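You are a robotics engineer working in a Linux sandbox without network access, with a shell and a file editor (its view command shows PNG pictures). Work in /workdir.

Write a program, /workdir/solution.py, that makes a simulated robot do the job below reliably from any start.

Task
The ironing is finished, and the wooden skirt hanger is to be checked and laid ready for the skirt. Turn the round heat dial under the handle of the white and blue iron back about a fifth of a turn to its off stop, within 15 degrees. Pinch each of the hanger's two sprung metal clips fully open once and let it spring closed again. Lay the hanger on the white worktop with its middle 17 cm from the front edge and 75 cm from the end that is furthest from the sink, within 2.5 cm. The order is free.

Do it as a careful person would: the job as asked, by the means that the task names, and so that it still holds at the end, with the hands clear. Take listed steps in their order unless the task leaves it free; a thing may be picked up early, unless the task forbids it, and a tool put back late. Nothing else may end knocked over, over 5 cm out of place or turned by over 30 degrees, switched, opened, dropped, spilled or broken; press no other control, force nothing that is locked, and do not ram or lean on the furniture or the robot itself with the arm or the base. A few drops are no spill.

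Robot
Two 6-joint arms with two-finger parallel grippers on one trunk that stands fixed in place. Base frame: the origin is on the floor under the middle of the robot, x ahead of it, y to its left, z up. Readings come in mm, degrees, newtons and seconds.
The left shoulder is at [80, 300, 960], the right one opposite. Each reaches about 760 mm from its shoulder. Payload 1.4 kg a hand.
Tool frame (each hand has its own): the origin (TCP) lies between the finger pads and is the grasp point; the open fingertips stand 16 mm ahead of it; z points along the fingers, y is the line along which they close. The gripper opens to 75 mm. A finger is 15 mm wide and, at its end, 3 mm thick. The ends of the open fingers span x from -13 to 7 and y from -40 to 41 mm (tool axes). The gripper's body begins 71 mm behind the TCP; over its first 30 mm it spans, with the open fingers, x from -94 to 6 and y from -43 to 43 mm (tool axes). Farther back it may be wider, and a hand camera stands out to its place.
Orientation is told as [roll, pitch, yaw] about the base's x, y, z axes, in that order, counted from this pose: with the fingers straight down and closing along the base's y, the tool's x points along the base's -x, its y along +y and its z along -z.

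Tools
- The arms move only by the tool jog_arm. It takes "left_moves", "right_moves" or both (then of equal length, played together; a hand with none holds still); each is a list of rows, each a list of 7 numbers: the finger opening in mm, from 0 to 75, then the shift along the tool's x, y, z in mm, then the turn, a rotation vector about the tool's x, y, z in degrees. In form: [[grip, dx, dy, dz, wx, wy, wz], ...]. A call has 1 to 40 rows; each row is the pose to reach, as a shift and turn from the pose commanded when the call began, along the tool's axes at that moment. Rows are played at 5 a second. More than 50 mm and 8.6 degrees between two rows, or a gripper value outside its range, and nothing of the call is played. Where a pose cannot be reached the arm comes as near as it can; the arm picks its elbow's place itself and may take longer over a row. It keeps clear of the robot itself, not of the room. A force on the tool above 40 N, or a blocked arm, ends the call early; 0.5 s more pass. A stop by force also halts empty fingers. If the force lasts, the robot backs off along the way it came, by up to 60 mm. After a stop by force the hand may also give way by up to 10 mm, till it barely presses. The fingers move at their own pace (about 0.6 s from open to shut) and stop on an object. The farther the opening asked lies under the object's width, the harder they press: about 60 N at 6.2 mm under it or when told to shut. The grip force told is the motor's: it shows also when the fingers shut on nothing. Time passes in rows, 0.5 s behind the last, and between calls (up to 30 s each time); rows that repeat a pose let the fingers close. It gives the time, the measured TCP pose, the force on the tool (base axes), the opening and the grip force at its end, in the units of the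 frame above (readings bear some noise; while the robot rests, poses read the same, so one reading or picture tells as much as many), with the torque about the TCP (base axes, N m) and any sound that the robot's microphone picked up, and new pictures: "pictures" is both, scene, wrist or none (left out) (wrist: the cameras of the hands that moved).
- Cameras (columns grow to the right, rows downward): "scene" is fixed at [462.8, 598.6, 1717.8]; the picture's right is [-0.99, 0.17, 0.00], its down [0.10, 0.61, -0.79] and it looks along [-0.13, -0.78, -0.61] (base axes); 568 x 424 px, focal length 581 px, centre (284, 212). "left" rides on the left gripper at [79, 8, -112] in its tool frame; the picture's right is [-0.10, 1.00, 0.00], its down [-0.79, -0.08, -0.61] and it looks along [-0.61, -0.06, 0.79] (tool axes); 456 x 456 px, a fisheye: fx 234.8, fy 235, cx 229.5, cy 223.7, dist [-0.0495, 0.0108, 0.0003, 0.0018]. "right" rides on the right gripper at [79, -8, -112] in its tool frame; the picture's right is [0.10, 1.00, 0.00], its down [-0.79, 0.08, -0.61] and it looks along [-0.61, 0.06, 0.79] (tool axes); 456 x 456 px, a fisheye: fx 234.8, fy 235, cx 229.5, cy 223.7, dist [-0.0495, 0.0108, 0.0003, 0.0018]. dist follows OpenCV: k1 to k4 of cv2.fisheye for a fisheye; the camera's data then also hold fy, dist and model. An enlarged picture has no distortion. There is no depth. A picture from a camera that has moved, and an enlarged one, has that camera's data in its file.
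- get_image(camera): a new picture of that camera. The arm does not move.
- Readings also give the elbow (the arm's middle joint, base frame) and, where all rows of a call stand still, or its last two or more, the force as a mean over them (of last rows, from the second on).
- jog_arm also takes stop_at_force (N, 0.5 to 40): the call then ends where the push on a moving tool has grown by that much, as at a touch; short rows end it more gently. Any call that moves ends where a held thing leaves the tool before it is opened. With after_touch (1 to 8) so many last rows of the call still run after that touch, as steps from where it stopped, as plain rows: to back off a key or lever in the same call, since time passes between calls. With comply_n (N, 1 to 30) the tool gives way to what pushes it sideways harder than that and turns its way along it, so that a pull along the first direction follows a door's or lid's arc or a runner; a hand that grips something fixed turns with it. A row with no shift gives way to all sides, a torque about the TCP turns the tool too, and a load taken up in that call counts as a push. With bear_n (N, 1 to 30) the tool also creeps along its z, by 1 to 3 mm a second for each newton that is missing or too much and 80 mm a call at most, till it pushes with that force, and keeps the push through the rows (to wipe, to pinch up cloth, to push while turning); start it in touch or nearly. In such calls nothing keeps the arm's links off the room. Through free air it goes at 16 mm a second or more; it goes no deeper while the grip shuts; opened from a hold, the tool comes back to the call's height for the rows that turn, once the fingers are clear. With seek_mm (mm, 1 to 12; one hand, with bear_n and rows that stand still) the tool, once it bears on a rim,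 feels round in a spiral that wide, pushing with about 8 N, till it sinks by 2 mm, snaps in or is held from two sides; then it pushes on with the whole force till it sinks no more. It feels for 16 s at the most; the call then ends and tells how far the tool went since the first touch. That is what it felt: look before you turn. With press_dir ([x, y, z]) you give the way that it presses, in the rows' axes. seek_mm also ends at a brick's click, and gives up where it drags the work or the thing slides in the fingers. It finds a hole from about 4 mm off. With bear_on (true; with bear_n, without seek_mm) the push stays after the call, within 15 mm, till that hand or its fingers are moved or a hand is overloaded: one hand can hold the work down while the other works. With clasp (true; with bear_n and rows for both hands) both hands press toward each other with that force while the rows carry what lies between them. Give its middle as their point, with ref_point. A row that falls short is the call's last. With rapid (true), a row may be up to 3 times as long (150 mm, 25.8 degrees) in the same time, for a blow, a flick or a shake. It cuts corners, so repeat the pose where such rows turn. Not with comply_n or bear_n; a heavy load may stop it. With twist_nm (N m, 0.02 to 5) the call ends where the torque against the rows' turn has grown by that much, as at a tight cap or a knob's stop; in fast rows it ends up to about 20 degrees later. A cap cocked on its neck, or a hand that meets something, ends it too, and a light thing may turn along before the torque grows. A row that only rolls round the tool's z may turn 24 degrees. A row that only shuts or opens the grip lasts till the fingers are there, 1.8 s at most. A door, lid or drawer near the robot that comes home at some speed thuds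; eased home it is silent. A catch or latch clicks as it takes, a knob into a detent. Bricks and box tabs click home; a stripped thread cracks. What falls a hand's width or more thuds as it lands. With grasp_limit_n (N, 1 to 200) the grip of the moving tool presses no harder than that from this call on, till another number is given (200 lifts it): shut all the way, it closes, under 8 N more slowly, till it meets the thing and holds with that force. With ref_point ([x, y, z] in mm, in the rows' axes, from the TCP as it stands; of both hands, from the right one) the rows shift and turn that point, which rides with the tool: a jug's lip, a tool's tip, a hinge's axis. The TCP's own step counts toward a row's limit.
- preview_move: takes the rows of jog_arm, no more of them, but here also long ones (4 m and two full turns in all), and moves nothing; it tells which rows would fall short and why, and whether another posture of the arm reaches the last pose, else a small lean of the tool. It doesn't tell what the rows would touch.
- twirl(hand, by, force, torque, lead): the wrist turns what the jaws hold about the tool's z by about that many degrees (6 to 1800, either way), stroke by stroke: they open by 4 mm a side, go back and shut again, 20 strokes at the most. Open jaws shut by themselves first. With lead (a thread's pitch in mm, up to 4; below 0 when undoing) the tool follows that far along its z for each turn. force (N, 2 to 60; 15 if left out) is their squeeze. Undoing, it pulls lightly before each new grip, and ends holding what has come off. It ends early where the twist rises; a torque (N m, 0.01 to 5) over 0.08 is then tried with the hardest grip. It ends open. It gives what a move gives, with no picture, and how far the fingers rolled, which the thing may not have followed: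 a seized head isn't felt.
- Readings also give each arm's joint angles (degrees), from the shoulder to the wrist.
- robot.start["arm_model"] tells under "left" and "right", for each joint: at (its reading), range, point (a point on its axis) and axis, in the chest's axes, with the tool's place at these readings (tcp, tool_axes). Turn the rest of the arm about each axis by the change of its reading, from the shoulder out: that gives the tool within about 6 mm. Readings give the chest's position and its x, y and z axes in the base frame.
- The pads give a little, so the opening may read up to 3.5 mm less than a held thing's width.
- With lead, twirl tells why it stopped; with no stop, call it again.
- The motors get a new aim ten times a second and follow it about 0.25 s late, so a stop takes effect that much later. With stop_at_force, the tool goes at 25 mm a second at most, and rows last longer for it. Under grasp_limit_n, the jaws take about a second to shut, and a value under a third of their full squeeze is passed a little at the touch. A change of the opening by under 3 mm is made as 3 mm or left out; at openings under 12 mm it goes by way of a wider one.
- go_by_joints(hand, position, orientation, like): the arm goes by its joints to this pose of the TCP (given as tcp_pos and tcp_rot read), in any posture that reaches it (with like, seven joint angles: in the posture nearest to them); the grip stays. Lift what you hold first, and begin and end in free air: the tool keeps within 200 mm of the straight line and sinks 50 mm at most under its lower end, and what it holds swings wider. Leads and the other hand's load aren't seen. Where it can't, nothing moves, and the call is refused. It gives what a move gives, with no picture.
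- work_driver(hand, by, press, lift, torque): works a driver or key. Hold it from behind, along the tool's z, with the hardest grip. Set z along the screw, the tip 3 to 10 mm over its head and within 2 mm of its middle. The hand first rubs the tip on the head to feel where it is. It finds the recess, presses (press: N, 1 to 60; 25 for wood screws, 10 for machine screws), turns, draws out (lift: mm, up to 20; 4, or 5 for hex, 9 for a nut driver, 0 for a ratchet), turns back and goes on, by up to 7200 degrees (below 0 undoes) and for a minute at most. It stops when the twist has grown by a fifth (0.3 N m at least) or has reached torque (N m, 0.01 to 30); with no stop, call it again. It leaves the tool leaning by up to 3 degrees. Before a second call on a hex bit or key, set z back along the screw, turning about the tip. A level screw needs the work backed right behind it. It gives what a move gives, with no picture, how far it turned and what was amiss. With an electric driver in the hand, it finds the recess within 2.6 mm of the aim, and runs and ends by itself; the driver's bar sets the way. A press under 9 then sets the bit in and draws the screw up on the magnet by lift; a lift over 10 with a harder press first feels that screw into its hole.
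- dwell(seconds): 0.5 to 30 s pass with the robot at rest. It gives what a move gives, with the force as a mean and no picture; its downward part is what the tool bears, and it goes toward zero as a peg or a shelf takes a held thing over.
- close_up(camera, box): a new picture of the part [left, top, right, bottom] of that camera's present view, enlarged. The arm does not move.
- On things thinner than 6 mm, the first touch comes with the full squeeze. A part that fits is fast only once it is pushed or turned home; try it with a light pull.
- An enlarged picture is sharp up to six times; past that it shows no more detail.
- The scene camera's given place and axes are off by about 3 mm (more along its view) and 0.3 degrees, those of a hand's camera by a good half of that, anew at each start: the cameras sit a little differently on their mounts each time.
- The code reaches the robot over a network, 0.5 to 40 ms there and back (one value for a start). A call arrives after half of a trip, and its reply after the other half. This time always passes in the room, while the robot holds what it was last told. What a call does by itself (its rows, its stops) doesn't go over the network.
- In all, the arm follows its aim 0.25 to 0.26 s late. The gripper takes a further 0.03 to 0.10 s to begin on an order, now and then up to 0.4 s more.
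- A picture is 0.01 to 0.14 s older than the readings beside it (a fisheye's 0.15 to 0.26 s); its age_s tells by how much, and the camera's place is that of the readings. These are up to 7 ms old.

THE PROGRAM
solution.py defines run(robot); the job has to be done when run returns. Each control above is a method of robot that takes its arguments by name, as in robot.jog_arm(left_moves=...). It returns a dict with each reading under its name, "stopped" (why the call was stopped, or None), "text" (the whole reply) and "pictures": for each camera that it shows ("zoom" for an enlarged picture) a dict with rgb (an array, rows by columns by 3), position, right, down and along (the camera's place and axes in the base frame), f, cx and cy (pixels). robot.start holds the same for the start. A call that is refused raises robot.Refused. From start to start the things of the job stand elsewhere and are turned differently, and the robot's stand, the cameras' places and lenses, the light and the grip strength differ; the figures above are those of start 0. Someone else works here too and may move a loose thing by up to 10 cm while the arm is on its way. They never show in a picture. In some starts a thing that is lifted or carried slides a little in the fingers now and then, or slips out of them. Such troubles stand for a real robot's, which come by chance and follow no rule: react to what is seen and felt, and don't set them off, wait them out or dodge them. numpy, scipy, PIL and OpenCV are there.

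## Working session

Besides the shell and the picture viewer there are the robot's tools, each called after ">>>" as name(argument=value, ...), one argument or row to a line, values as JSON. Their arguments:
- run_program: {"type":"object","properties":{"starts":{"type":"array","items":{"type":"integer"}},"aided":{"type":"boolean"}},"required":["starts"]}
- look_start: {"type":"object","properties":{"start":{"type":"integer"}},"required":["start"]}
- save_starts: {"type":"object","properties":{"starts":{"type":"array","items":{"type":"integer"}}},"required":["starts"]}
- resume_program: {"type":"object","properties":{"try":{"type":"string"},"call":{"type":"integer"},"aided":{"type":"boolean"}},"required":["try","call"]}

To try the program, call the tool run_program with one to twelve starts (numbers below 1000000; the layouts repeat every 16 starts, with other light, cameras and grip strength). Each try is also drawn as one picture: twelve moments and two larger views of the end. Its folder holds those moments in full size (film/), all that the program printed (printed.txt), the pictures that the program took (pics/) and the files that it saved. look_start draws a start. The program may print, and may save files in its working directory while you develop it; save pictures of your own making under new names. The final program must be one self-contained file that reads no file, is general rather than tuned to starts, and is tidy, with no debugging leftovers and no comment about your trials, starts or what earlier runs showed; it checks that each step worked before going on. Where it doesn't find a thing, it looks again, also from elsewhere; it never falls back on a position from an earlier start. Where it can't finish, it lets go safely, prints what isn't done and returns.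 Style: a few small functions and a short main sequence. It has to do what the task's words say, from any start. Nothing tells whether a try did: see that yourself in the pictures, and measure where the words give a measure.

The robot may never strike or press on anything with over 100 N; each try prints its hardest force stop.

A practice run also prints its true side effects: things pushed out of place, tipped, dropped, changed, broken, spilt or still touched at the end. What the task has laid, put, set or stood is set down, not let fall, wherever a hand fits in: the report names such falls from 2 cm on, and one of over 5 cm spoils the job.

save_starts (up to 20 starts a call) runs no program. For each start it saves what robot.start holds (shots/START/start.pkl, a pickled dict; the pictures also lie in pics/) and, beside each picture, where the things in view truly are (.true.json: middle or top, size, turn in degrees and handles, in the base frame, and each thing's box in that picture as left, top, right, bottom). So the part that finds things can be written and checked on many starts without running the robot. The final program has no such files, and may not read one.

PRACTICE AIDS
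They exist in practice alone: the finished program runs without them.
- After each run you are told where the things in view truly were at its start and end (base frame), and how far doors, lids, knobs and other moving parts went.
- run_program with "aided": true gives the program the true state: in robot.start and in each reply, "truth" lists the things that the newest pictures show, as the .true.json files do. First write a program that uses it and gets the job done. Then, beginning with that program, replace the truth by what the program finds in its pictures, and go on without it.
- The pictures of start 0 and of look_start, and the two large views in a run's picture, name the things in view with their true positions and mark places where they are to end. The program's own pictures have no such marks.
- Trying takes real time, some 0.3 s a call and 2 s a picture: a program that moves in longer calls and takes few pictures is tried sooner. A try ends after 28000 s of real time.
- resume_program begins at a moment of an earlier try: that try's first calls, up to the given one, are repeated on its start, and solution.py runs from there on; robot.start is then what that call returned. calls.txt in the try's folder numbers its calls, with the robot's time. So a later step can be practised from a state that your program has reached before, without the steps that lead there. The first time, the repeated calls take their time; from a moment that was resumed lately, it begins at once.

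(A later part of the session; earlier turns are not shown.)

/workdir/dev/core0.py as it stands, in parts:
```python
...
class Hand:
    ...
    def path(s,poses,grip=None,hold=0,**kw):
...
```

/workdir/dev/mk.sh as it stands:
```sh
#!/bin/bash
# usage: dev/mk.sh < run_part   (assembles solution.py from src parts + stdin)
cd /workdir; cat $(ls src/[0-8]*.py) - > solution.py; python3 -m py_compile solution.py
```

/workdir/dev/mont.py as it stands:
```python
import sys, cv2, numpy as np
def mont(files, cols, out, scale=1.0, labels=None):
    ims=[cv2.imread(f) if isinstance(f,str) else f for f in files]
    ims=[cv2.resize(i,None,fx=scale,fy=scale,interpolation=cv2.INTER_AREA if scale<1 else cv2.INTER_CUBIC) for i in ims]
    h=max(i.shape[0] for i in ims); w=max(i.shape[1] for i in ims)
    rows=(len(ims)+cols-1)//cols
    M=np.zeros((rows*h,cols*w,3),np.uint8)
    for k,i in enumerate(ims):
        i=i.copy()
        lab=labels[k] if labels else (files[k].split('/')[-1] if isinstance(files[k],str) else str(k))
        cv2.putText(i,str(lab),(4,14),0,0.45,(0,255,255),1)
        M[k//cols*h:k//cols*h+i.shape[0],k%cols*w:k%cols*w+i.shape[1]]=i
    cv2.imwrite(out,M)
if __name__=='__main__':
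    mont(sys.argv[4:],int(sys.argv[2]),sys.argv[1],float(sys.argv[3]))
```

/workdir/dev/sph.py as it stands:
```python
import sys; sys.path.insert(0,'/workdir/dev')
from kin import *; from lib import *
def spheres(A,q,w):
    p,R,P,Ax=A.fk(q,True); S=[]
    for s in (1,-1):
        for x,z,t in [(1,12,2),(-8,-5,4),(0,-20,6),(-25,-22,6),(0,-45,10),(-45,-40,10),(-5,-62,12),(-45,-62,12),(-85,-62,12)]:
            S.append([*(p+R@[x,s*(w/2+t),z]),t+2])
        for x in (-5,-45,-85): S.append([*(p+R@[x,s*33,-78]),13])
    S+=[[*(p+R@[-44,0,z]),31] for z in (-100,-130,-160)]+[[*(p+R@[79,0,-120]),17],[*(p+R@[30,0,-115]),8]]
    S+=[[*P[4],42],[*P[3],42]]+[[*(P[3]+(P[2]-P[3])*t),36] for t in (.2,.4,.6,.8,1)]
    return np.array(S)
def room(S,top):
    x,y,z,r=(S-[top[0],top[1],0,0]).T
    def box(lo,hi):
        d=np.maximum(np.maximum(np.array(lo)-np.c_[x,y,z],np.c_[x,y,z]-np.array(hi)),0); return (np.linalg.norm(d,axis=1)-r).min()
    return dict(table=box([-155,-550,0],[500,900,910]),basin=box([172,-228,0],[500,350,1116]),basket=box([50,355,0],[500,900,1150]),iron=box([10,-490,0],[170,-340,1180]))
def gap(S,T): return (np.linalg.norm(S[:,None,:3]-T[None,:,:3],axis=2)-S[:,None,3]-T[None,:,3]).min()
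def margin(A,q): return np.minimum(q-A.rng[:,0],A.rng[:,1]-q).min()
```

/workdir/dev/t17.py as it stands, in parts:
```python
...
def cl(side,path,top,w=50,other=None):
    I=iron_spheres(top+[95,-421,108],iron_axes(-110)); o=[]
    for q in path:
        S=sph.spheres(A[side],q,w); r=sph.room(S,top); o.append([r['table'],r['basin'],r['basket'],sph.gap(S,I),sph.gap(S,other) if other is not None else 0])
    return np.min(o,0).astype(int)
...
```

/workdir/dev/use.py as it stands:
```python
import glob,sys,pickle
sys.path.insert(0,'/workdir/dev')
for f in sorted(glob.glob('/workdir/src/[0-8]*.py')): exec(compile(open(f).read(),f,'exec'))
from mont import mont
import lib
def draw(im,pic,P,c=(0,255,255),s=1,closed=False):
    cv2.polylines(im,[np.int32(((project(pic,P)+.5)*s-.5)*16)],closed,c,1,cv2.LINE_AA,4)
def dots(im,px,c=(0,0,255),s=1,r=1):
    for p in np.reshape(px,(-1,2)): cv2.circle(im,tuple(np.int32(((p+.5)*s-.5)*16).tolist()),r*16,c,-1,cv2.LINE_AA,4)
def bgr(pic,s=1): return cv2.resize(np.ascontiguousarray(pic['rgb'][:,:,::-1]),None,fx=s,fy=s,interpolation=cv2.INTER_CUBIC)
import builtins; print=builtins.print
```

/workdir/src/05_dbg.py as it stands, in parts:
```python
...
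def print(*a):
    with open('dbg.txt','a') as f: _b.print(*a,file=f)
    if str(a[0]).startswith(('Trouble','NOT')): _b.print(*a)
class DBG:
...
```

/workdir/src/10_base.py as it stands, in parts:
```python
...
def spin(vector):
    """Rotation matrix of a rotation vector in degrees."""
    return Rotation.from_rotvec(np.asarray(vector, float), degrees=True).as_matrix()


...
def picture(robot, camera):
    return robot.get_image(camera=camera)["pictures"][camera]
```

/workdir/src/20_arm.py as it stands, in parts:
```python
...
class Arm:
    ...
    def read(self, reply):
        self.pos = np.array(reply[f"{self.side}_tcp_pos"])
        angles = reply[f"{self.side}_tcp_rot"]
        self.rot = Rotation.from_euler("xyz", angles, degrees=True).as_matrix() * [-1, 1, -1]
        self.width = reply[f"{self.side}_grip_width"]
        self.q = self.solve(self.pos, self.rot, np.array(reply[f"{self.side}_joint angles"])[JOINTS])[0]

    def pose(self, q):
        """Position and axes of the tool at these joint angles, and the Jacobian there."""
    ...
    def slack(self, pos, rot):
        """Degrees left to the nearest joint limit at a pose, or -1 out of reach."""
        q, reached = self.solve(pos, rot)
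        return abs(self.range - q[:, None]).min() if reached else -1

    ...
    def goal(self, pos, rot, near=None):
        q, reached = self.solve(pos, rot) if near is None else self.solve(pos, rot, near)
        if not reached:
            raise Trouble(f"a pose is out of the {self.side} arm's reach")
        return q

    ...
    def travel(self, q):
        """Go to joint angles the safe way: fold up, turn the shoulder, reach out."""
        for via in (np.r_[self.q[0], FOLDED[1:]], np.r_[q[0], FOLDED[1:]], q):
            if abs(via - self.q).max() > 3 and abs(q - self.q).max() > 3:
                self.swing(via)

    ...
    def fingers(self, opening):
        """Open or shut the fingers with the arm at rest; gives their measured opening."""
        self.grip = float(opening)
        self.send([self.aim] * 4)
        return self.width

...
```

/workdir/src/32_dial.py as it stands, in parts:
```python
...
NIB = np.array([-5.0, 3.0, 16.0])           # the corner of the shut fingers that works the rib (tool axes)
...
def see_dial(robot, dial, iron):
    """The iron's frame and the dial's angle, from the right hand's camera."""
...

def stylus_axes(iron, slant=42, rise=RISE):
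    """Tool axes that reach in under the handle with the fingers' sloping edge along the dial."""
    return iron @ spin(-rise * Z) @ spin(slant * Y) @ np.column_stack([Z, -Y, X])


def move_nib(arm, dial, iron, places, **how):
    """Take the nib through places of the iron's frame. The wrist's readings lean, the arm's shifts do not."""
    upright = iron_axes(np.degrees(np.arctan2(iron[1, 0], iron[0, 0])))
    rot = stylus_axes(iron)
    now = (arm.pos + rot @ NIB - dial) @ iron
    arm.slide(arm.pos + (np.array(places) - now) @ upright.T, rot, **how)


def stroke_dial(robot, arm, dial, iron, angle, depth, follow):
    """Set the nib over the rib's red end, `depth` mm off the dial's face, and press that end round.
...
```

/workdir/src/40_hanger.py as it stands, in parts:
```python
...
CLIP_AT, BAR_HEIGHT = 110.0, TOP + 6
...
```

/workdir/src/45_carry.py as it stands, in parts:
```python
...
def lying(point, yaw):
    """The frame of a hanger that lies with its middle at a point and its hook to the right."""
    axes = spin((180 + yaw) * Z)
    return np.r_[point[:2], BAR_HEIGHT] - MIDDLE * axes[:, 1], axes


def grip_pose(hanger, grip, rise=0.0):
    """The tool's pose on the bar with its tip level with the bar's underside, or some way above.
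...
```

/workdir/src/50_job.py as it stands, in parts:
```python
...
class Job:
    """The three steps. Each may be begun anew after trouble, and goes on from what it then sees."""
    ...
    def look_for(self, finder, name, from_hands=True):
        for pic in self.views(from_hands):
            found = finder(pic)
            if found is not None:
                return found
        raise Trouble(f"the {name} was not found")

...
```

View /workdir/dev/m.png

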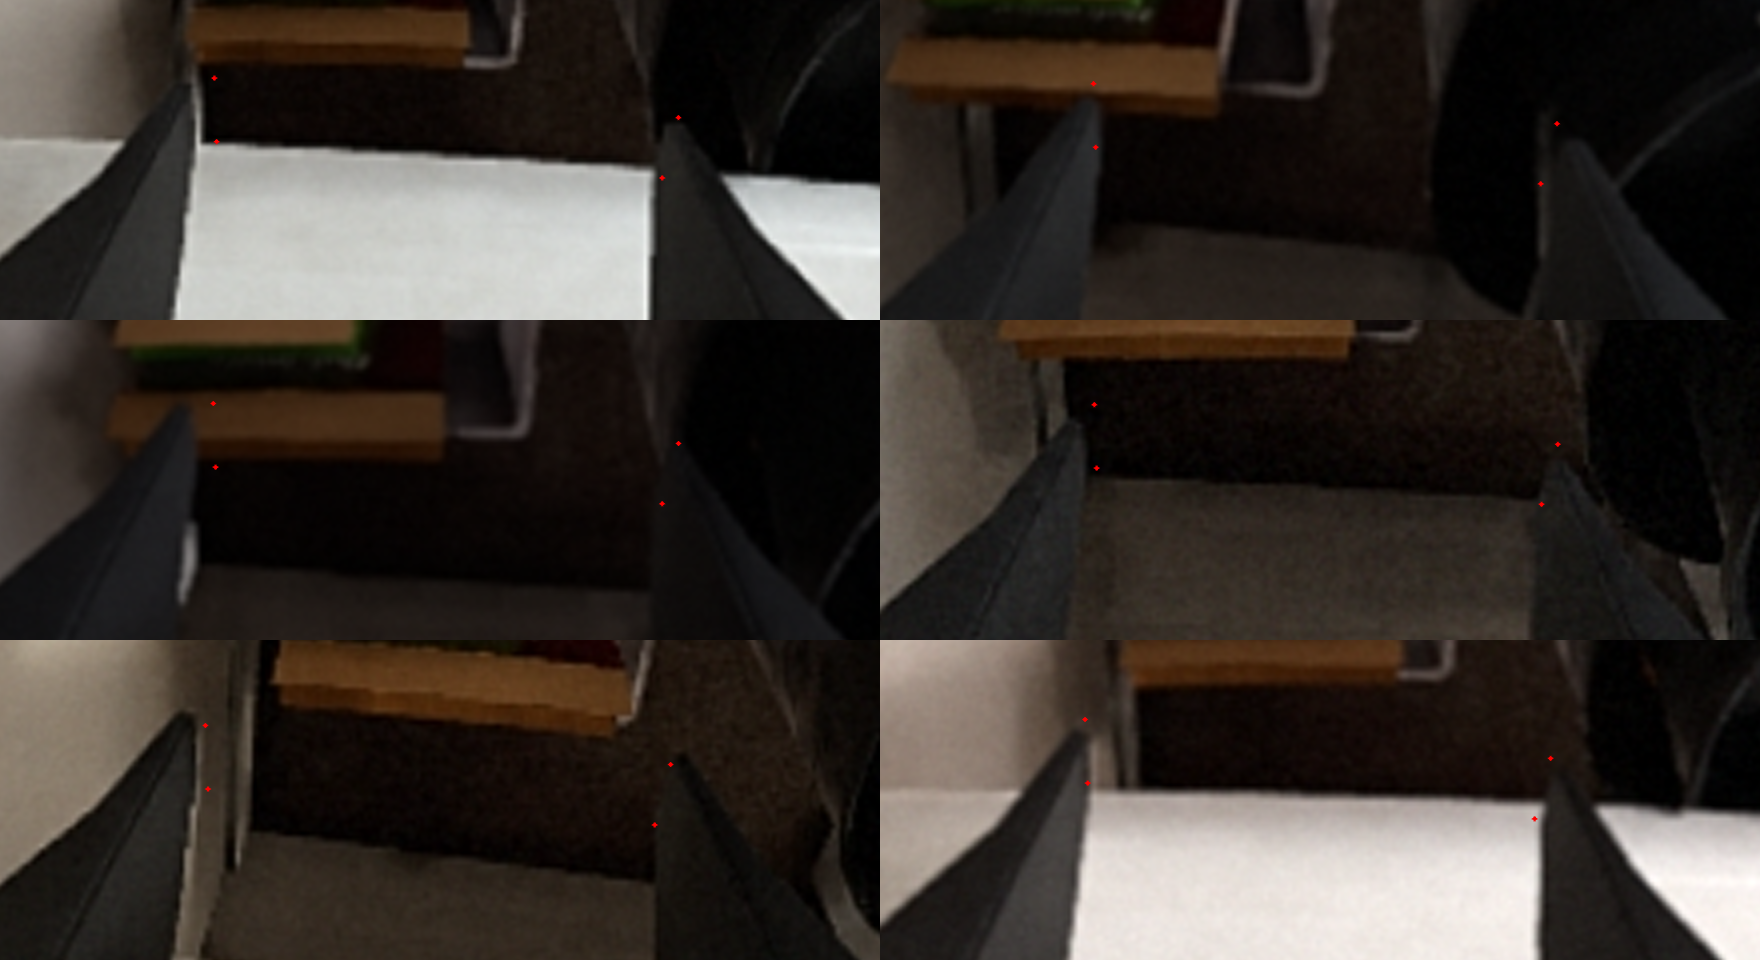

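```bash
cd /workdir
sed -i 's/def stylus_axes(iron, slant=42/def stylus_axes(iron, slant=39/' src/32_dial.py
dev/mk.sh <<'E'
def run(robot):
    job=Job(robot); arm=job.right
    dial,iron=job.look_for(find_iron,'iron')
    outside = arm.goal(dial + iron @ [-115, 45, 70], stylus_axes(iron, slant=50, rise=27))
    arm.travel(outside)
    picture(robot,'right')
    arm.fingers(0)
    def look(name):
        nonlocal dial,iron
        before=(arm.pos+arm.rot@NIB-dial)@iron
        dial,iron,a=see_dial(robot,dial,iron)
        print(name,'by readings',before,'lag',(arm.pos-arm.pose(arm.aim)[0])@iron,'F',DBG.last['right_ft_force']@iron); DBG.dial(arm,dial,iron,a); return a
    look('out')
    move_nib(arm,dial,iron,[-55,35,12]); angle=look('far')
    move_nib(arm,dial,iron,[-28,-2,9],step=8); look('pre')
    move_nib(arm,dial,iron,[-14,-2,7],step=4); look('over')
    for z in (1,-2,-5):
        move_nib(arm,dial,iron,[-14,-2,z],step=3,touching=True); look('z%d'%z)
    bias=((arm.pos+arm.rot@NIB-dial)@iron)[2]
    move_nib(arm,dial,iron,[-28,-2,12],step=4,touching=True)
    move_nib(arm,dial,iron,[-55,35,12]); angle=look('far')
    dial,iron=stroke_dial(robot,arm,dial,iron,angle,bias+2.5,20)
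    move_nib(arm,dial,iron,[-55,35,12]); angle=look('far')
E
```

```text
(no output)
```

>>> run_program(
  starts=[0,15,3,6],
  aided=true,
)

```text
start 0: the program ran to its end; ended at 48 s after 42 calls; force stops 0; side effects: none; picture: runs/019_start0/film.png
truly, at the start (base frame, mm): steam iron heat dial middle [575.0, -571.0, 1018.0], turned to 70.0 degrees (shut 0.0, open 270.0); skirt hanger left clip middle [553.0, -176.0, 923.0], turned to -0.0 degrees (shut 0.0, open 22.0); skirt hanger right clip middle [333.0, -176.0, 923.0], turned to -0.0 degrees (shut 0.0, open 22.0); skirt hanger middle [443.0, -197.0, 916.0], turned -180.0 degrees; white worktop top [480.0, -150.0, 910.0], turned -180.0 degrees; boiler mains switch middle [211.0, -687.0, 1101.0], turned to 10.0 degrees (shut -10.0, open 10.0); washer programme dial middle [299.0, 170.0, 754.0], turned to 0.0 degrees (shut 0.0, open 300.0); washer start button middle [305.0, 373.0, 730.0], slid to -0.0 (shut 0.0, open 3.0); washer extra rinse button middle [305.0, 417.0, 730.0], slid to -0.0 (shut 0.0, open 3.0); washer spin speed button middle [305.0, 461.0, 730.0], slid to -0.0 (shut 0.0, open 3.0); steam iron middle [569.0, -569.0, 1035.0], turned 160.0 degrees; detergent drawer middle [367.0, 610.0, 736.0], slid to 0.0 (shut 0.0, open 150.0); steam iron cord middle [621.0, -638.0, 918.0]; handkerchief middle [718.0, 422.0, 918.0], its own corners [[817.0, 533.0, 919.0], [610.0, 518.0, 918.0], [619.0, 311.0, 918.0], [826.0, 324.0, 918.0]], 100% lying open
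truly, at the end (base frame, mm): steam iron heat dial middle [575.0, -571.0, 1018.0], turned to 7.3 degrees (shut 0.0, open 270.0); skirt hanger left clip middle [553.0, -176.0, 923.0], turned to -0.0 degrees (shut 0.0, open 22.0); skirt hanger right clip middle [333.0, -176.0, 923.0], turned to -0.0 degrees (shut 0.0, open 22.0); skirt hanger middle [443.0, -197.0, 916.0], turned -180.0 degrees; white worktop top [480.0, -150.0, 910.0], turned -180.0 degrees; steam iron middle [569.0, -569.0, 1035.0], turned 160.0 degrees; steam iron cord middle [621.0, -638.0, 918.0]; stuffed rag bag middle [760.0, -494.0, 942.0]; washer spin speed button middle [305.0, 461.0, 730.0], slid to -0.0 (shut 0.0, open 3.0); washer extra rinse button middle [305.0, 417.0, 730.0], slid to -0.0 (shut 0.0, open 3.0); sponge middle [785.0, -288.0, 930.0]; washer start button middle [305.0, 373.0, 730.0], slid to -0.0 (shut 0.0, open 3.0); detergent drawer middle [367.0, 610.0, 736.0], slid to 0.0 (shut 0.0, open 150.0); steam iron plug middle [930.0, -625.0, 1000.0], turned -90.0 degrees; sponge middle [785.0, -208.0, 930.0]; boiler mains switch middle [211.0, -687.0, 1101.0], turned to 10.0 degrees (shut -10.0, open 10.0)
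truly, parts that move: steam iron heat dial turns from 0 (shut) to 270 (open) degrees: 70 at the start, 7.3 to 70 on the way, 7.3 at the end; skirt hanger left clip turns from 0 (shut) to 22 (open) degrees: -0 at the start, -0 to -0 on the way, -0 at the end; skirt hanger right clip turns from 0 (shut) to 22 (open) degrees: -0 at the start, -0 to -0 on the way, -0 at the end; boiler mains switch turns from -10 (shut) to 10 (open) degrees: 10 at the start, 10 to 10 on the way, 10 at the end; washer programme dial turns from 0 (shut) to 300 (open) degrees: 0 at the start, 0 to 0 on the way, 0 at the end; washer start button slides from 0 (shut) to 3 (open) mm: -0 at the start, -0 to -0 on the way, -0 at the end; washer extra rinse button slides from 0 (shut) to 3 (open) mm: -0 at the start, -0 to -0 on the way, -0 at the end; washer spin speed button slides from 0 (shut) to 3 (open) mm: -0 at the start, -0 to -0 on the way, -0 at the end

start 15: the program ran to its end; ended at 51 s after 49 calls; force stops 0; side effects: none; picture: runs/019_start15/film.png
truly, at the start (base frame, mm): steam iron heat dial middle [575.0, -421.0, 1018.0], turned to 70.0 degrees (shut 0.0, open 270.0); skirt hanger left clip middle [582.0, -126.0, 923.0], turned to -0.0 degrees (shut 0.0, open 22.0); skirt hanger right clip middle [362.0, -126.0, 923.0], turned to -0.0 degrees (shut 0.0, open 22.0); skirt hanger middle [472.0, -147.0, 916.0], turned -180.0 degrees; white worktop top [480.0, 0.0, 910.0], turned -180.0 degrees; boiler mains switch middle [211.0, -537.0, 1101.0], turned to 10.0 degrees (shut -10.0, open 10.0); washer start button middle [305.0, 523.0, 730.0], slid to -0.0 (shut 0.0, open 3.0); washer programme dial middle [299.0, 320.0, 754.0], turned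 to 0.0 degrees (shut 0.0, open 300.0); washer extra rinse button middle [305.0, 567.0, 730.0], slid to -0.0 (shut 0.0, open 3.0); steam iron middle [569.0, -419.0, 1035.0], turned 160.0 degrees; washer spin speed button middle [305.0, 611.0, 730.0], slid to -0.0 (shut 0.0, open 3.0); steam iron cord middle [621.0, -488.0, 918.0]; detergent drawer middle [367.0, 760.0, 736.0], slid to 0.0 (shut 0.0, open 150.0)
truly, at the end (base frame, mm): steam iron heat dial middle [575.0, -421.0, 1018.0], turned to 0.0 degrees (shut 0.0, open 270.0); skirt hanger left clip middle [582.0, -126.0, 923.0], turned to -0.0 degrees (shut 0.0, open 22.0); skirt hanger right clip middle [362.0, -126.0, 923.0], turned to -0.0 degrees (shut 0.0, open 22.0); skirt hanger middle [472.0, -147.0, 916.0], turned -180.0 degrees; white worktop top [480.0, 0.0, 910.0], turned -180.0 degrees; steam iron middle [569.0, -419.0, 1035.0], turned 160.0 degrees; steam iron cord middle [621.0, -488.0, 918.0]; stuffed rag bag middle [760.0, -344.0, 942.0]; washer start button middle [305.0, 523.0, 730.0], slid to -0.0 (shut 0.0, open 3.0); washer extra rinse button middle [305.0, 567.0, 730.0], slid to -0.0 (shut 0.0, open 3.0); washer spin speed button middle [305.0, 611.0, 730.0], slid to -0.0 (shut 0.0, open 3.0); washer programme dial middle [299.0, 320.0, 754.0], turned to 0.0 degrees (shut 0.0, open 300.0); sponge middle [785.0, -138.0, 930.0]; steam iron plug middle [930.0, -475.0, 1000.0], turned -90.0 degrees; sponge middle [785.0, -58.0, 930.0]; boiler mains switch middle [211.0, -537.0, 1101.0], turned to 10.0 degrees (shut -10.0, open 10.0)
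truly, parts that move: steam iron heat dial turns from 0 (shut) to 270 (open) degrees: 70 at the start, 0 to 70 on the way, 0 at the end; skirt hanger left clip turns from 0 (shut) to 22 (open) degrees: -0 at the start, -0 to -0 on the way, -0 at the end; skirt hanger right clip turns from 0 (shut) to 22 (open) degrees: -0 at the start, -0 to -0 on the way, -0 at the end; boiler mains switch turns from -10 (shut) to 10 (open) degrees: 10 at the start, 10 to 10 on the way, 10 at the end; washer start button slides from 0 (shut) to 3 (open) mm: -0 at the start, -0 to -0 on the way, -0 at the end; washer programme dial turns from 0 (shut) to 300 (open) degrees: 0 at the start, 0 to 0 on the way, 0 at the end; washer extra rinse button slides from 0 (shut) to 3 (open) mm: -0 at the start, -0 to -0 on the way, -0 at the end; washer spin speed button slides from 0 (shut) to 3 (open) mm: -0 at the start, -0 to -0 on the way, -0 at the end

start 3: the program ran to its end; ended at 50 s after 43 calls; force stops 0; side effects: none; picture: runs/019_start3/film.png
truly, at the start (base frame, mm): steam iron heat dial middle [625.0, -521.0, 1018.0], turned to 70.0 degrees (shut 0.0, open 270.0); skirt hanger left clip middle [601.0, -115.0, 923.0], turned to -0.0 degrees (shut 0.0, open 22.0); skirt hanger right clip middle [381.0, -115.0, 923.0], turned to -0.0 degrees (shut 0.0, open 22.0); skirt hanger middle [491.0, -136.0, 916.0], turned -180.0 degrees; white worktop top [530.0, -100.0, 910.0], turned -180.0 degrees; washer programme dial middle [349.0, 220.0, 754.0], turned to 0.0 degrees (shut 0.0, open 300.0); washer start button middle [355.0, 423.0, 730.0], slid to -0.0 (shut 0.0, open 3.0); washer extra rinse button middle [355.0, 467.0, 730.0], slid to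 -0.0 (shut 0.0, open 3.0); washer spin speed button middle [355.0, 511.0, 730.0], slid to -0.0 (shut 0.0, open 3.0); bucket handle middle [399.0, 31.0, 666.0], turned to -0.0 degrees (shut 0.0, open 200.0); detergent drawer middle [417.0, 660.0, 736.0], slid to 0.0 (shut 0.0, open 150.0); boiler mains switch middle [261.0, -637.0, 1101.0], turned to 10.0 degrees (shut -10.0, open 10.0); bucket middle [452.0, -45.0, 601.0], turned -180.0 degrees; steam iron middle [619.0, -519.0, 1035.0], turned 160.0 degrees
truly, at the end (base frame, mm): steam iron heat dial middle [625.0, -521.0, 1018.0], turned to 0.0 degrees (shut 0.0, open 270.0); skirt hanger left clip middle [601.0, -115.0, 923.0], turned to -0.0 degrees (shut 0.0, open 22.0); skirt hanger right clip middle [381.0, -115.0, 923.0], turned to -0.0 degrees (shut 0.0, open 22.0); skirt hanger middle [491.0, -136.0, 916.0], turned -180.0 degrees; white worktop top [530.0, -100.0, 910.0], turned -180.0 degrees; steam iron middle [619.0, -519.0, 1035.0], turned 160.0 degrees; steam iron cord middle [671.0, -588.0, 918.0]; stuffed rag bag middle [810.0, -444.0, 942.0]; washer spin speed button middle [355.0, 511.0, 730.0], slid to -0.0 (shut 0.0, open 3.0); washer extra rinse button middle [355.0, 467.0, 730.0], slid to -0.0 (shut 0.0, open 3.0); sponge middle [835.0, -238.0, 930.0]; washer start button middle [355.0, 423.0, 730.0], slid to -0.0 (shut 0.0, open 3.0); steam iron plug middle [980.0, -575.0, 1000.0], turned -90.0 degrees; sponge middle [835.0, -158.0, 930.0]; detergent drawer middle [417.0, 660.0, 736.0], slid to 0.0 (shut 0.0, open 150.0); boiler mains switch middle [261.0, -637.0, 1101.0], turned to 10.0 degrees (shut -10.0, open 10.0)
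truly, parts that move: steam iron heat dial turns from 0 (shut) to 270 (open) degrees: 70 at the start, -0 to 70 on the way, 0 at the end; skirt hanger left clip turns from 0 (shut) to 22 (open) degrees: -0 at the start, -0 to -0 on the way, -0 at the end; skirt hanger right clip turns from 0 (shut) to 22 (open) degrees: -0 at the start, -0 to -0 on the way, -0 at the end; washer programme dial turns from 0 (shut) to 300 (open) degrees: 0 at the start, 0 to 0 on the way, 0 at the end; washer start button slides from 0 (shut) to 3 (open) mm: -0 at the start, -0 to -0 on the way, -0 at the end; washer extra rinse button slides from 0 (shut) to 3 (open) mm: -0 at the start, -0 to -0 on the way, -0 at the end; washer spin speed button slides from 0 (shut) to 3 (open) mm: -0 at the start, -0 to -0 on the way, -0 at the end; bucket handle turns from 0 (shut) to 200 (open) degrees: -0 at the start, -0 to -0 on the way, -0 at the end

start 6: the program ran to its end; ended at 49 s after 42 calls; force stops 0; side effects: none; picture: runs/019_start6/film.png
truly, at the start (base frame, mm): steam iron heat dial middle [575.0, -571.0, 1018.0], turned to 70.0 degrees (shut 0.0, open 270.0); skirt hanger left clip middle [562.0, -155.0, 923.0], turned to -0.0 degrees (shut 0.0, open 22.0); skirt hanger right clip middle [342.0, -155.0, 923.0], turned to -0.0 degrees (shut 0.0, open 22.0); skirt hanger middle [452.0, -176.0, 916.0], turned -180.0 degrees; white worktop top [480.0, -150.0, 910.0], turned -180.0 degrees; washer programme dial middle [299.0, 170.0, 754.0], turned to 0.0 degrees (shut 0.0, open 300.0); washer start button middle [305.0, 373.0, 730.0], slid to -0.0 (shut 0.0, open 3.0); washer extra rinse button middle [305.0, 417.0, 730.0], slid to -0.0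 (shut 0.0, open 3.0); washer spin speed button middle [305.0, 461.0, 730.0], slid to -0.0 (shut 0.0, open 3.0); steam iron middle [569.0, -569.0, 1035.0], turned 160.0 degrees; detergent drawer middle [367.0, 610.0, 736.0], slid to 0.0 (shut 0.0, open 150.0); steam iron cord middle [621.0, -638.0, 918.0]; handkerchief middle [718.0, 422.0, 918.0], its own corners [[817.0, 533.0, 919.0], [610.0, 518.0, 918.0], [619.0, 311.0, 918.0], [826.0, 324.0, 918.0]], 100% lying open
truly, at the end (base frame, mm): steam iron heat dial middle [575.0, -571.0, 1018.0], turned to 0.0 degrees (shut 0.0, open 270.0); skirt hanger left clip middle [562.0, -155.0, 923.0], turned to -0.0 degrees (shut 0.0, open 22.0); skirt hanger right clip middle [342.0, -155.0, 923.0], turned to -0.0 degrees (shut 0.0, open 22.0); skirt hanger middle [452.0, -176.0, 916.0], turned -180.0 degrees; white worktop top [480.0, -150.0, 910.0], turned -180.0 degrees; steam iron middle [569.0, -569.0, 1035.0], turned 160.0 degrees; steam iron cord middle [621.0, -638.0, 918.0]; stuffed rag bag middle [760.0, -494.0, 942.0]; washer spin speed button middle [305.0, 461.0, 730.0], slid to -0.0 (shut 0.0, open 3.0); washer extra rinse button middle [305.0, 417.0, 730.0], slid to -0.0 (shut 0.0, open 3.0); sponge middle [785.0, -288.0, 930.0]; washer start button middle [305.0, 373.0, 730.0], slid to -0.0 (shut 0.0, open 3.0); detergent drawer middle [367.0, 610.0, 736.0], slid to 0.0 (shut 0.0, open 150.0); steam iron plug middle [930.0, -625.0, 1000.0], turned -90.0 degrees; sponge middle [785.0, -208.0, 930.0]; boiler mains switch middle [211.0, -687.0, 1101.0], turned to 10.0 degrees (shut -10.0, open 10.0)
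truly, parts that move: steam iron heat dial turns from 0 (shut) to 270 (open) degrees: 70 at the start, -0 to 70 on the way, 0 at the end; skirt hanger left clip turns from 0 (shut) to 22 (open) degrees: -0 at the start, -0 to -0 on the way, -0 at the end; skirt hanger right clip turns from 0 (shut) to 22 (open) degrees: -0 at the start, -0 to -0 on the way, -0 at the end; washer programme dial turns from 0 (shut) to 300 (open) degrees: 0 at the start, 0 to 0 on the way, 0 at the end; washer start button slides from 0 (shut) to 3 (open) mm: -0 at the start, -0 to -0 on the way, -0 at the end; washer extra rinse button slides from 0 (shut) to 3 (open) mm: -0 at the start, -0 to -0 on the way, -0 at the end; washer spin speed button slides from 0 (shut) to 3 (open) mm: -0 at the start, -0 to -0 on the way, -0 at the end; detergent drawer slides from 0 (shut) to 150 (open) mm: 0 at the start, 0 to 0 on the way, 0 at the end
```

```bash
cd /workdir; for s in 0 15 3 6; do echo $s; sed 's/ werr.*ang/ ang/; s/by readings//' runs/019_start$s/dbg.txt | cut -c1-125 | tail -n +5 | paste - - | sed 's/  */ /g' | cut -c1-230; done
```

```text
0
pre [-26.5 0.8 10.9] lag [-2.2 7.6 -1.5] F [-1.7 1. 0.4]	nib [-27.6 0.4 7.2] dial [ 555. -572. 1035.] ang 69.3 n 50 res 0.8 true 70.0 [579.0, -572.0, 1019.0]
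over [-14.5 -2.2 6.9] lag [-2.4 6. -1.3] F [-0.6 1.1 0.5]	nib [-15.3 -3.1 6.9] dial [ 555. -573. 1036.] ang 70.2 n 38 res 0.6 true 70.0 [579.0, -572.0, 1019.0]
z1 [-14.1 -1.8 0.9] lag [-1.5 4.2 1.1] F [-0.8 1.4 3. ]	nib [-14.1 -1.3 0.8] dial [ 555. -573. 1036.] ang 70.3 n 39 res 0.9 true 70.0 [579.0, -572.0, 1019.0]
z-2 [-13.3 -5.6 1.3] lag [-1.1 1.3 3.6] F [0.9 1. 5.5]	nib [-12.9 -5.7 0.9] dial [ 555. -573. 1036.] ang 70.4 n 38 res 0.7 true 70.0 [579.0, -572.0, 1019.0]
z-5 [-11.5 -5.7 0.3] lag [0.5 1.5 5.8] F [0.4 0.8 6.6]	nib [-11.3 -5.4 0.4] dial [ 555. -572. 1035.] ang 70.3 n 37 res 0.7 true 70.0 [579.0, -572.0, 1019.0]
far [-54.2 29.3 9.1] lag [ 2.5 -10.5 1.5] F [ 1.1 -2.5 0. ]	nib [-50.2 27.8 11.6] dial [ 558. -569. 1036.] ang 69.5 n 65 res 0.9 true 70.0 [579.0, -572.0, 1019.0]
nib [-22.1 2.1 5.3] dial [ 559. -574. 1038.] ang 69.4 n 46 res 0.6 true 70.0 [579.0, -572.0, 1019.0]	nib [-1.2 2.4 -1. ] dial [ 558. -574. 1038.] ang 68.9 n 41 res 1.1 true 70.0 [579.0, -572.0, 1019.0]
stroke end [-12. -1.3 4.7] lag [ 2.6 32.4 -4.3] F [-0.6 6.6 2.3]	far [-54.4 32.4 11.3] lag [ 1.4 -10.2 1.3] F [ 0.7 -2.7 -0.3]
nib [-51.4 33.1 11.4] dial [ 560. -570. 1036.] ang 5.3 n 69 res 1.1 true 7.3 [580.0, -573.0, 1019.0]	
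15
pre [-27. -0.5 10.2] lag [-2.8 -3.5 1.1] F [-3.7 -1.1 -2.8]	nib [-28. -1.3 8.2] dial [ 570. -422. 1017.] ang 69.3 n 49 res 0.2 true 70.0 [579.0, -422.0, 1019.0]
over [-13.6 -2.6 7. ] lag [-1.8 -4.9 0.5] F [-3.4 -0.3 -4. ]	nib [-13.9 -2.8 7.7] dial [ 570. -423. 1018.] ang 69.9 n 36 res 0.3 true 70.0 [579.0, -422.0, 1019.0]
z1 [-14.6 -1.7 1. ] lag [-1.3 3.1 1.5] F [2.8 1.4 5.2]	nib [-14.5 -0.8 1.4] dial [ 571. -423. 1017.] ang 70.0 n 39 res 0.5 true 70.0 [579.0, -422.0, 1019.0]
z-2 [-14.8 -1.2 -1.4] lag [-1.7 3.4 2.1] F [2.3 0.2 4.6]	nib [-14.7 -1. -1.3] dial [ 571. -423. 1017.] ang 70.2 n 40 res 0.4 true 70.0 [579.0, -422.0, 1019.0]
z-5 [-13.5 -1.4 -2.1] lag [-0.5 3.4 4.2] F [0.1 0.5 3.8]	nib [-13.7 -1.6 -1.9] dial [ 571. -423. 1017.] ang 70.1 n 40 res 0.6 true 70.0 [579.0, -422.0, 1019.0]
far [-55.8 34. 10.2] lag [ 1.5 2.3 -1. ] F [ 5. -0.9 2.6]	nib [-51.8 33.6 10.4] dial [ 572. -419. 1017.] ang 69.4 n 67 res 0.4 true 70.0 [579.0, -422.0, 1019.0]
nib [-20.3 5.3 5.5] dial [ 572. -422. 1018.] ang 69.4 n 52 res 0.6 true 70.0 [579.0, -422.0, 1019.0]	nib [ 0.3 -1.1 -2.1] dial [ 570. -421. 1019.] ang 68.4 n 33 res 1.6 true 70.0 [579.0, -422.0, 1019.0]
nib [-0.2 0.5 -1.3] dial [ 571. -420. 1019.] ang 68.7 n 34 res 1.1 true 70.0 [579.0, -422.0, 1019.0]	nib [-0.1 0.4 -1.4] dial [ 571. -420. 1019.] ang 68.6 n 34 res 1.2 true 70.0 [579.0, -422.0, 1019.0]
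TEXT ['heard: click']	stroke end [-13.3 -29.3 4.1] lag [0.6 6.1 0.4] F [0.7 2.1 1.8]
far [-52.9 34. 12.5] lag [2.8 1.4 0.2] F [4.4 0.7 2.9]	nib [-52.6 35.3 13.9] dial [ 573. -419. 1017.] ang -2.2 n 67 res 0.6 true 0.0 [579.0, -422.0, 1019.0]
3
pre [-26.7 0.1 9.3] lag [-2. 8.1 -0.9] F [-1.2 1.2 -0.9]	nib [-28.1 0.1 8.1] dial [ 622. -521. 1018.] ang 69.7 n 51 res 0.8 true 70.0 [629.0, -522.0, 1019.0]
over [-14.3 -6.8 7.7] lag [-2.1 -8.6 1.1] F [-1.9 -2.4 -5.2]	nib [-14.9 -8.1 8.5] dial [ 622. -522. 1020.] ang 70.7 n 39 res 0.5 true 70.0 [629.0, -522.0, 1019.0]
z1 [-14.4 -1.5 2.2] lag [-1.5 3.4 2.7] F [0.2 0.9 1.7]	nib [-14.2 -0.3 2.5] dial [ 623. -522. 1019.] ang 70.3 n 42 res 0.8 true 70.0 [629.0, -522.0, 1019.0]
z-2 [-12. -3. 2.5] lag [0.4 3. 4.9] F [2. 2.6 8.1]	nib [-11.9 -2.9 2.5] dial [ 623. -522. 1018.] ang 70.3 n 38 res 0.8 true 70.0 [629.0, -522.0, 1019.0]
z-5 [-10.5 -3.8 2.2] lag [1.7 1.6 8.2] F [1.5 1.4 8.6]	nib [-10.1 -3.8 3. ] dial [ 624. -522. 1018.] ang 70.3 n 38 res 0.8 true 70.0 [629.0, -522.0, 1019.0]
far [-55.4 29.6 10.2] lag [ 1.6 -12. -0.2] F [ 0. -2.6 -0. ]	nib [-51.6 28.4 10.1] dial [ 624. -518. 1019.] ang 69.6 n 65 res 0.8 true 70.0 [629.0, -522.0, 1019.0]
nib [-20.5 4.1 4.4] dial [ 624. -522. 1020.] ang 69.6 n 45 res 0.7 true 70.0 [629.0, -522.0, 1019.0]	nib [-0.1 -0.2 0.2] dial [ 624. -522. 1021.] ang 68.9 n 32 res 1.2 true 70.0 [629.0, -522.0, 1019.0]
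TEXT ['heard: click']	stroke end [-13.3 1.5 5.1] lag [ 1.4 35.1 -3.1] F [-0. 6. 2.4]
far [-54.6 36.6 11.8] lag [ 2.1 3.4 -0. ] F [3.3 0.4 6.2]	nib [-51.6 38.5 11.3] dial [ 625. -518. 1018.] ang -2.0 n 66 res 0.6 true 0.0 [629.0, -522.0, 1019.0]
6
pre [-28. 0.1 8. ] lag [-1.2 8.3 0.5] F [-0.5 2.1 0.4]	nib [-27.1 1.3 8.4] dial [ 574. -569. 1022.] ang 69.8 n 50 res 0.3 true 70.0 [579.0, -572.0, 1019.0]
over [-14.8 -3.2 7.2] lag [-2.1 6. 0.3] F [-1.1 1. -0.5]	nib [-15.2 -2.9 7.9] dial [ 574. -569. 1022.] ang 70.2 n 39 res 0.4 true 70.0 [579.0, -572.0, 1019.0]
z1 [-13.9 -2.9 2.9] lag [-1.1 2.3 3.8] F [0.4 0.6 5.1]	nib [-13.6 -3.2 3.1] dial [ 574. -569. 1022.] ang 70.4 n 38 res 0.4 true 70.0 [579.0, -572.0, 1019.0]
z-2 [-12. -5. 2.9] lag [0.2 0.4 6.5] F [-0.1 0.8 6.9]	nib [-11.6 -4.6 3.5] dial [ 575. -569. 1022.] ang 70.4 n 38 res 0.1 true 70.0 [579.0, -572.0, 1019.0]
z-5 [-9.8 -6. 3. ] lag [2.2 0.6 8.8] F [ 1.3 -0.3 8.4]	nib [-9.2 -5.9 3.2] dial [ 576. -568. 1022.] ang 70.4 n 36 res 0.5 true 70.0 [579.0, -572.0, 1019.0]
far [-53.8 31.5 12.6] lag [ 0.6 -10.7 -0.5] F [ 1.2 -2.7 -0.4]	nib [-52.4 29. 11.4] dial [ 574. -566. 1023.] ang 69.8 n 68 res 0.5 true 70.0 [579.0, -572.0, 1019.0]
nib [-20. 3. 6.3] dial [ 574. -570. 1022.] ang 69.7 n 42 res 0.3 true 70.0 [579.0, -572.0, 1019.0]	nib [ 0.5 3.2 -0.4] dial [ 573. -570. 1022.] ang 69.1 n 39 res 0.5 true 70.0 [579.0, -572.0, 1019.0]
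TEXT ['heard: click']	stroke end [-14.5 2.8 2. ] lag [ 3.8 36.1 -0.7] F [0.1 6.2 3.2]
far [-53.8 33.3 10.6] lag [ 1.7 -9.9 -1.2] F [ 0.9 -2.3 1. ]	nib [-51.7 30.5 11. ] dial [ 574. -567. 1023.] ang -2.3 n 66 res 0.3 true 0.0 [579.0, -572.0, 1019.0]
```

```bash
cd /workdir
cat > dev/calls.py <<'E'
import sys,glob,os
r=sys.argv[1]; print(' '.join(os.path.basename(f)[:-4] for f in sorted(glob.glob(r+'/pics/*.png'))[:int(sys.argv[2])]))
E
python3 dev/calls.py runs/018_start2 40
```

```text
000_left 000_right 000_scene 003_scene 010_right 011_zoom 013_right 014_zoom 017_right 018_zoom 020_right 021_zoom 027_right 028_zoom 036_scene 037_scene 044_right 046_right 062_scene 067_left 069_left 084_right 086_right 088_right 092_right 094_right 099_right 101_right 103_right 107_right 109_right 113_right 116_right 118_right 121_right 123_right 143_scene 147_left 150_left 163_right
```

```bash
cd /workdir; P=runs/018_start2/pics; python3 dev/mont.py dev/m.png 3 1.2 $P/084_right.png $P/088_right.png $P/092_right.png $P/094_right.png $P/107_right.png $P/109_right.png
```

```text
(no output)
```

View /workdir/dev/m.png

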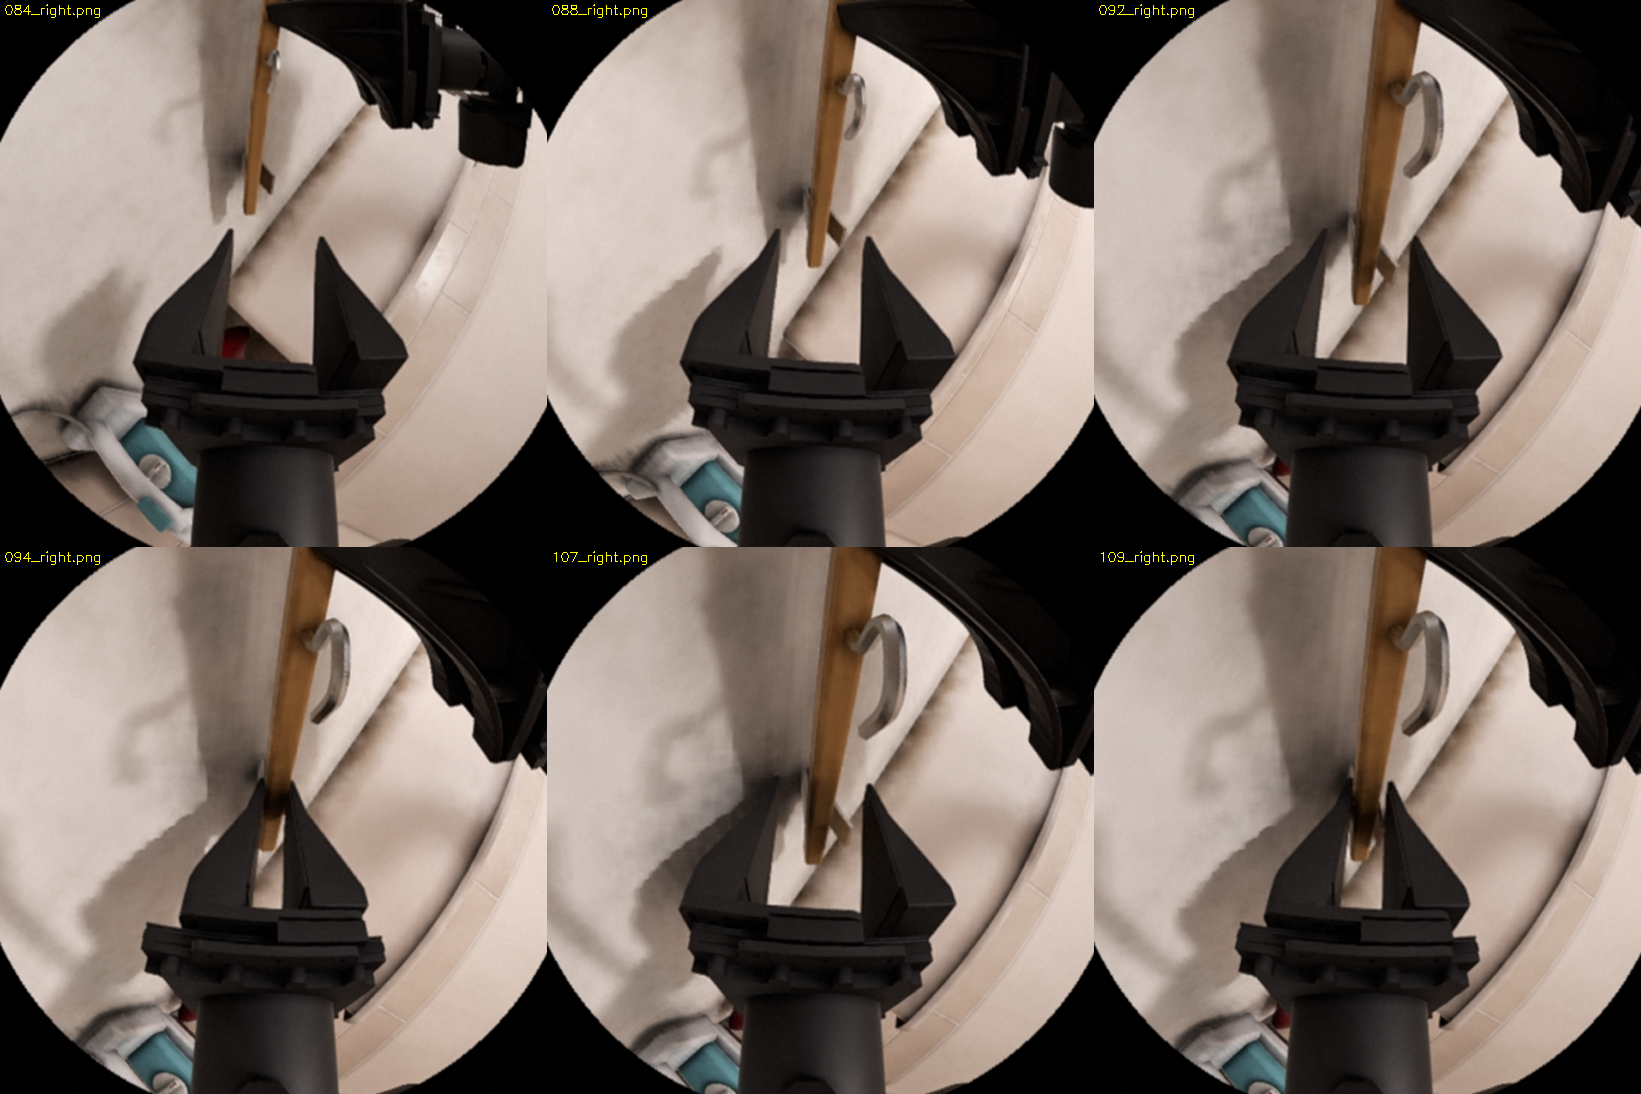

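```bash
cd /workdir; cat > dev/t22.py <<'E'
__name__='x'
exec(open('/workdir/dev/t17.py').read())
def pp(h,clip,side,back,slant):
    centre,axes=h
    rot = axes @ spin(-10 * X) @ spin(slant * Z) @ np.column_stack([X, Z, -Y])
    return centre + axes @ [clip * CLIP_AT + 6, 2, 4] + rot@[side,0,-back], rot
for tx in (480,530):
    st=lying(np.array([tx-151+90,-40]),-30); hold=st[0]+44*Z,st[1]@spin(50*X); top0=np.array([tx,0,910.])
    ql=L.goal(*grip_pose(hold,(1,20))); SL=sph.spheres(A['left'],ql,15)
    for clip,slant in ((-1,-15),(-1,0),(-1,10),(1,-15),(1,-5)):
        print(tx,clip,slant,end=' ')
        for side,back in ((-50,95),(-55,65),(55,50),(0,40),(0,-15)):
            P=pp(hold,clip,side,back,slant); s=R.slack(*P)
            print((side,back),round(s),cl('right',[R.goal(*P)],top0,46,SL)[[0,1,3,4]] if s>0 else '',end=' | ')
        print()
E
python3 dev/t22.py
```

```text
480 -1 -15 (-50, 95) 59 [ 90 107  91 141] | (-55, 65) 61 [ 72  85  99 137] | (55, 50) 54 [ 45 157 193  48] | (0, 40) 59 [ 48 111 145  88] | (0, -15) 57 [ 14  78 160  59] | 
480 -1 0 (-50, 95) 41 [ 84  57  53 153] | (-55, 65) 46 [ 65  40  60 145] | (55, 50) 53 [ 55 130 141  60] | (0, 40) 51 [ 48  78 107  94] | (0, -15) 53 [ 13  57 140  82] | 
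480 -1 10 (-50, 95) 19 [ 78  25  22 159] | (-55, 65) 25 [ 58  13  41 149] | (55, 50) 44 [ 61 111 112  69] | (0, 40) 42 [48 58 94 97] | (0, -15) 45 [ 13  45 128  83] | 
480 1 -15 (-50, 95) 43 [ 93 297 274  81] | (-55, 65) 43 [ 72 276 272  52] | (55, 50) 28 [ 84 348 380  61] | (0, 40) 36 [ 54 301 328  62] | (0, -15) 36 [ 14 269 335  19] | 
480 1 -5 (-50, 95) 49 [ 87 263 249  71] | (-55, 65) 49 [ 67 245 253  42] | (55, 50) 33 [ 88 330 360  65] | (0, 40) 41 [ 53 279 312  55] | (0, -15) 40 [ 13 254 320  11] | 
530 -1 -15 (-50, 95) 59 [ 90 107  91 141] | (-55, 65) 60 [ 72  85  98 137] | (55, 50) 56 [ 45 157 192  48] | (0, 40) 60 [ 48 111 144  88] | (0, -15) 58 [ 14  78 159  59] | 
530 -1 0 (-50, 95) 33 [ 84  57  53 153] | (-55, 65) 36 [ 65  40  60 145] | (55, 50) 52 [ 55 130 140  60] | (0, 40) 50 [ 48  78 106  94] | (0, -15) 53 [ 13  57 140  82] | 
530 -1 10 (-50, 95) -1  | (-55, 65) -1  | (55, 50) 42 [ 61 111 112  69] | (0, 40) 32 [48 58 94 97] | (0, -15) 41 [ 13  45 128  83] | 
530 1 -15 (-50, 95) 47 [ 93 297 274  81] | (-55, 65) 47 [ 72 276 272  52] | (55, 50) 33 [ 84 348 380  61] | (0, 40) 40 [ 54 301 328  62] | (0, -15) 40 [ 14 269 335  19] | 
530 1 -5 (-50, 95) 53 [ 87 263 249  71] | (-55, 65) 52 [ 67 245 253  42] | (55, 50) 38 [ 88 330 360  65] | (0, 40) 45 [ 53 279 311  55] | (0, -15) 43 [ 13 254 321  11] | 
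```

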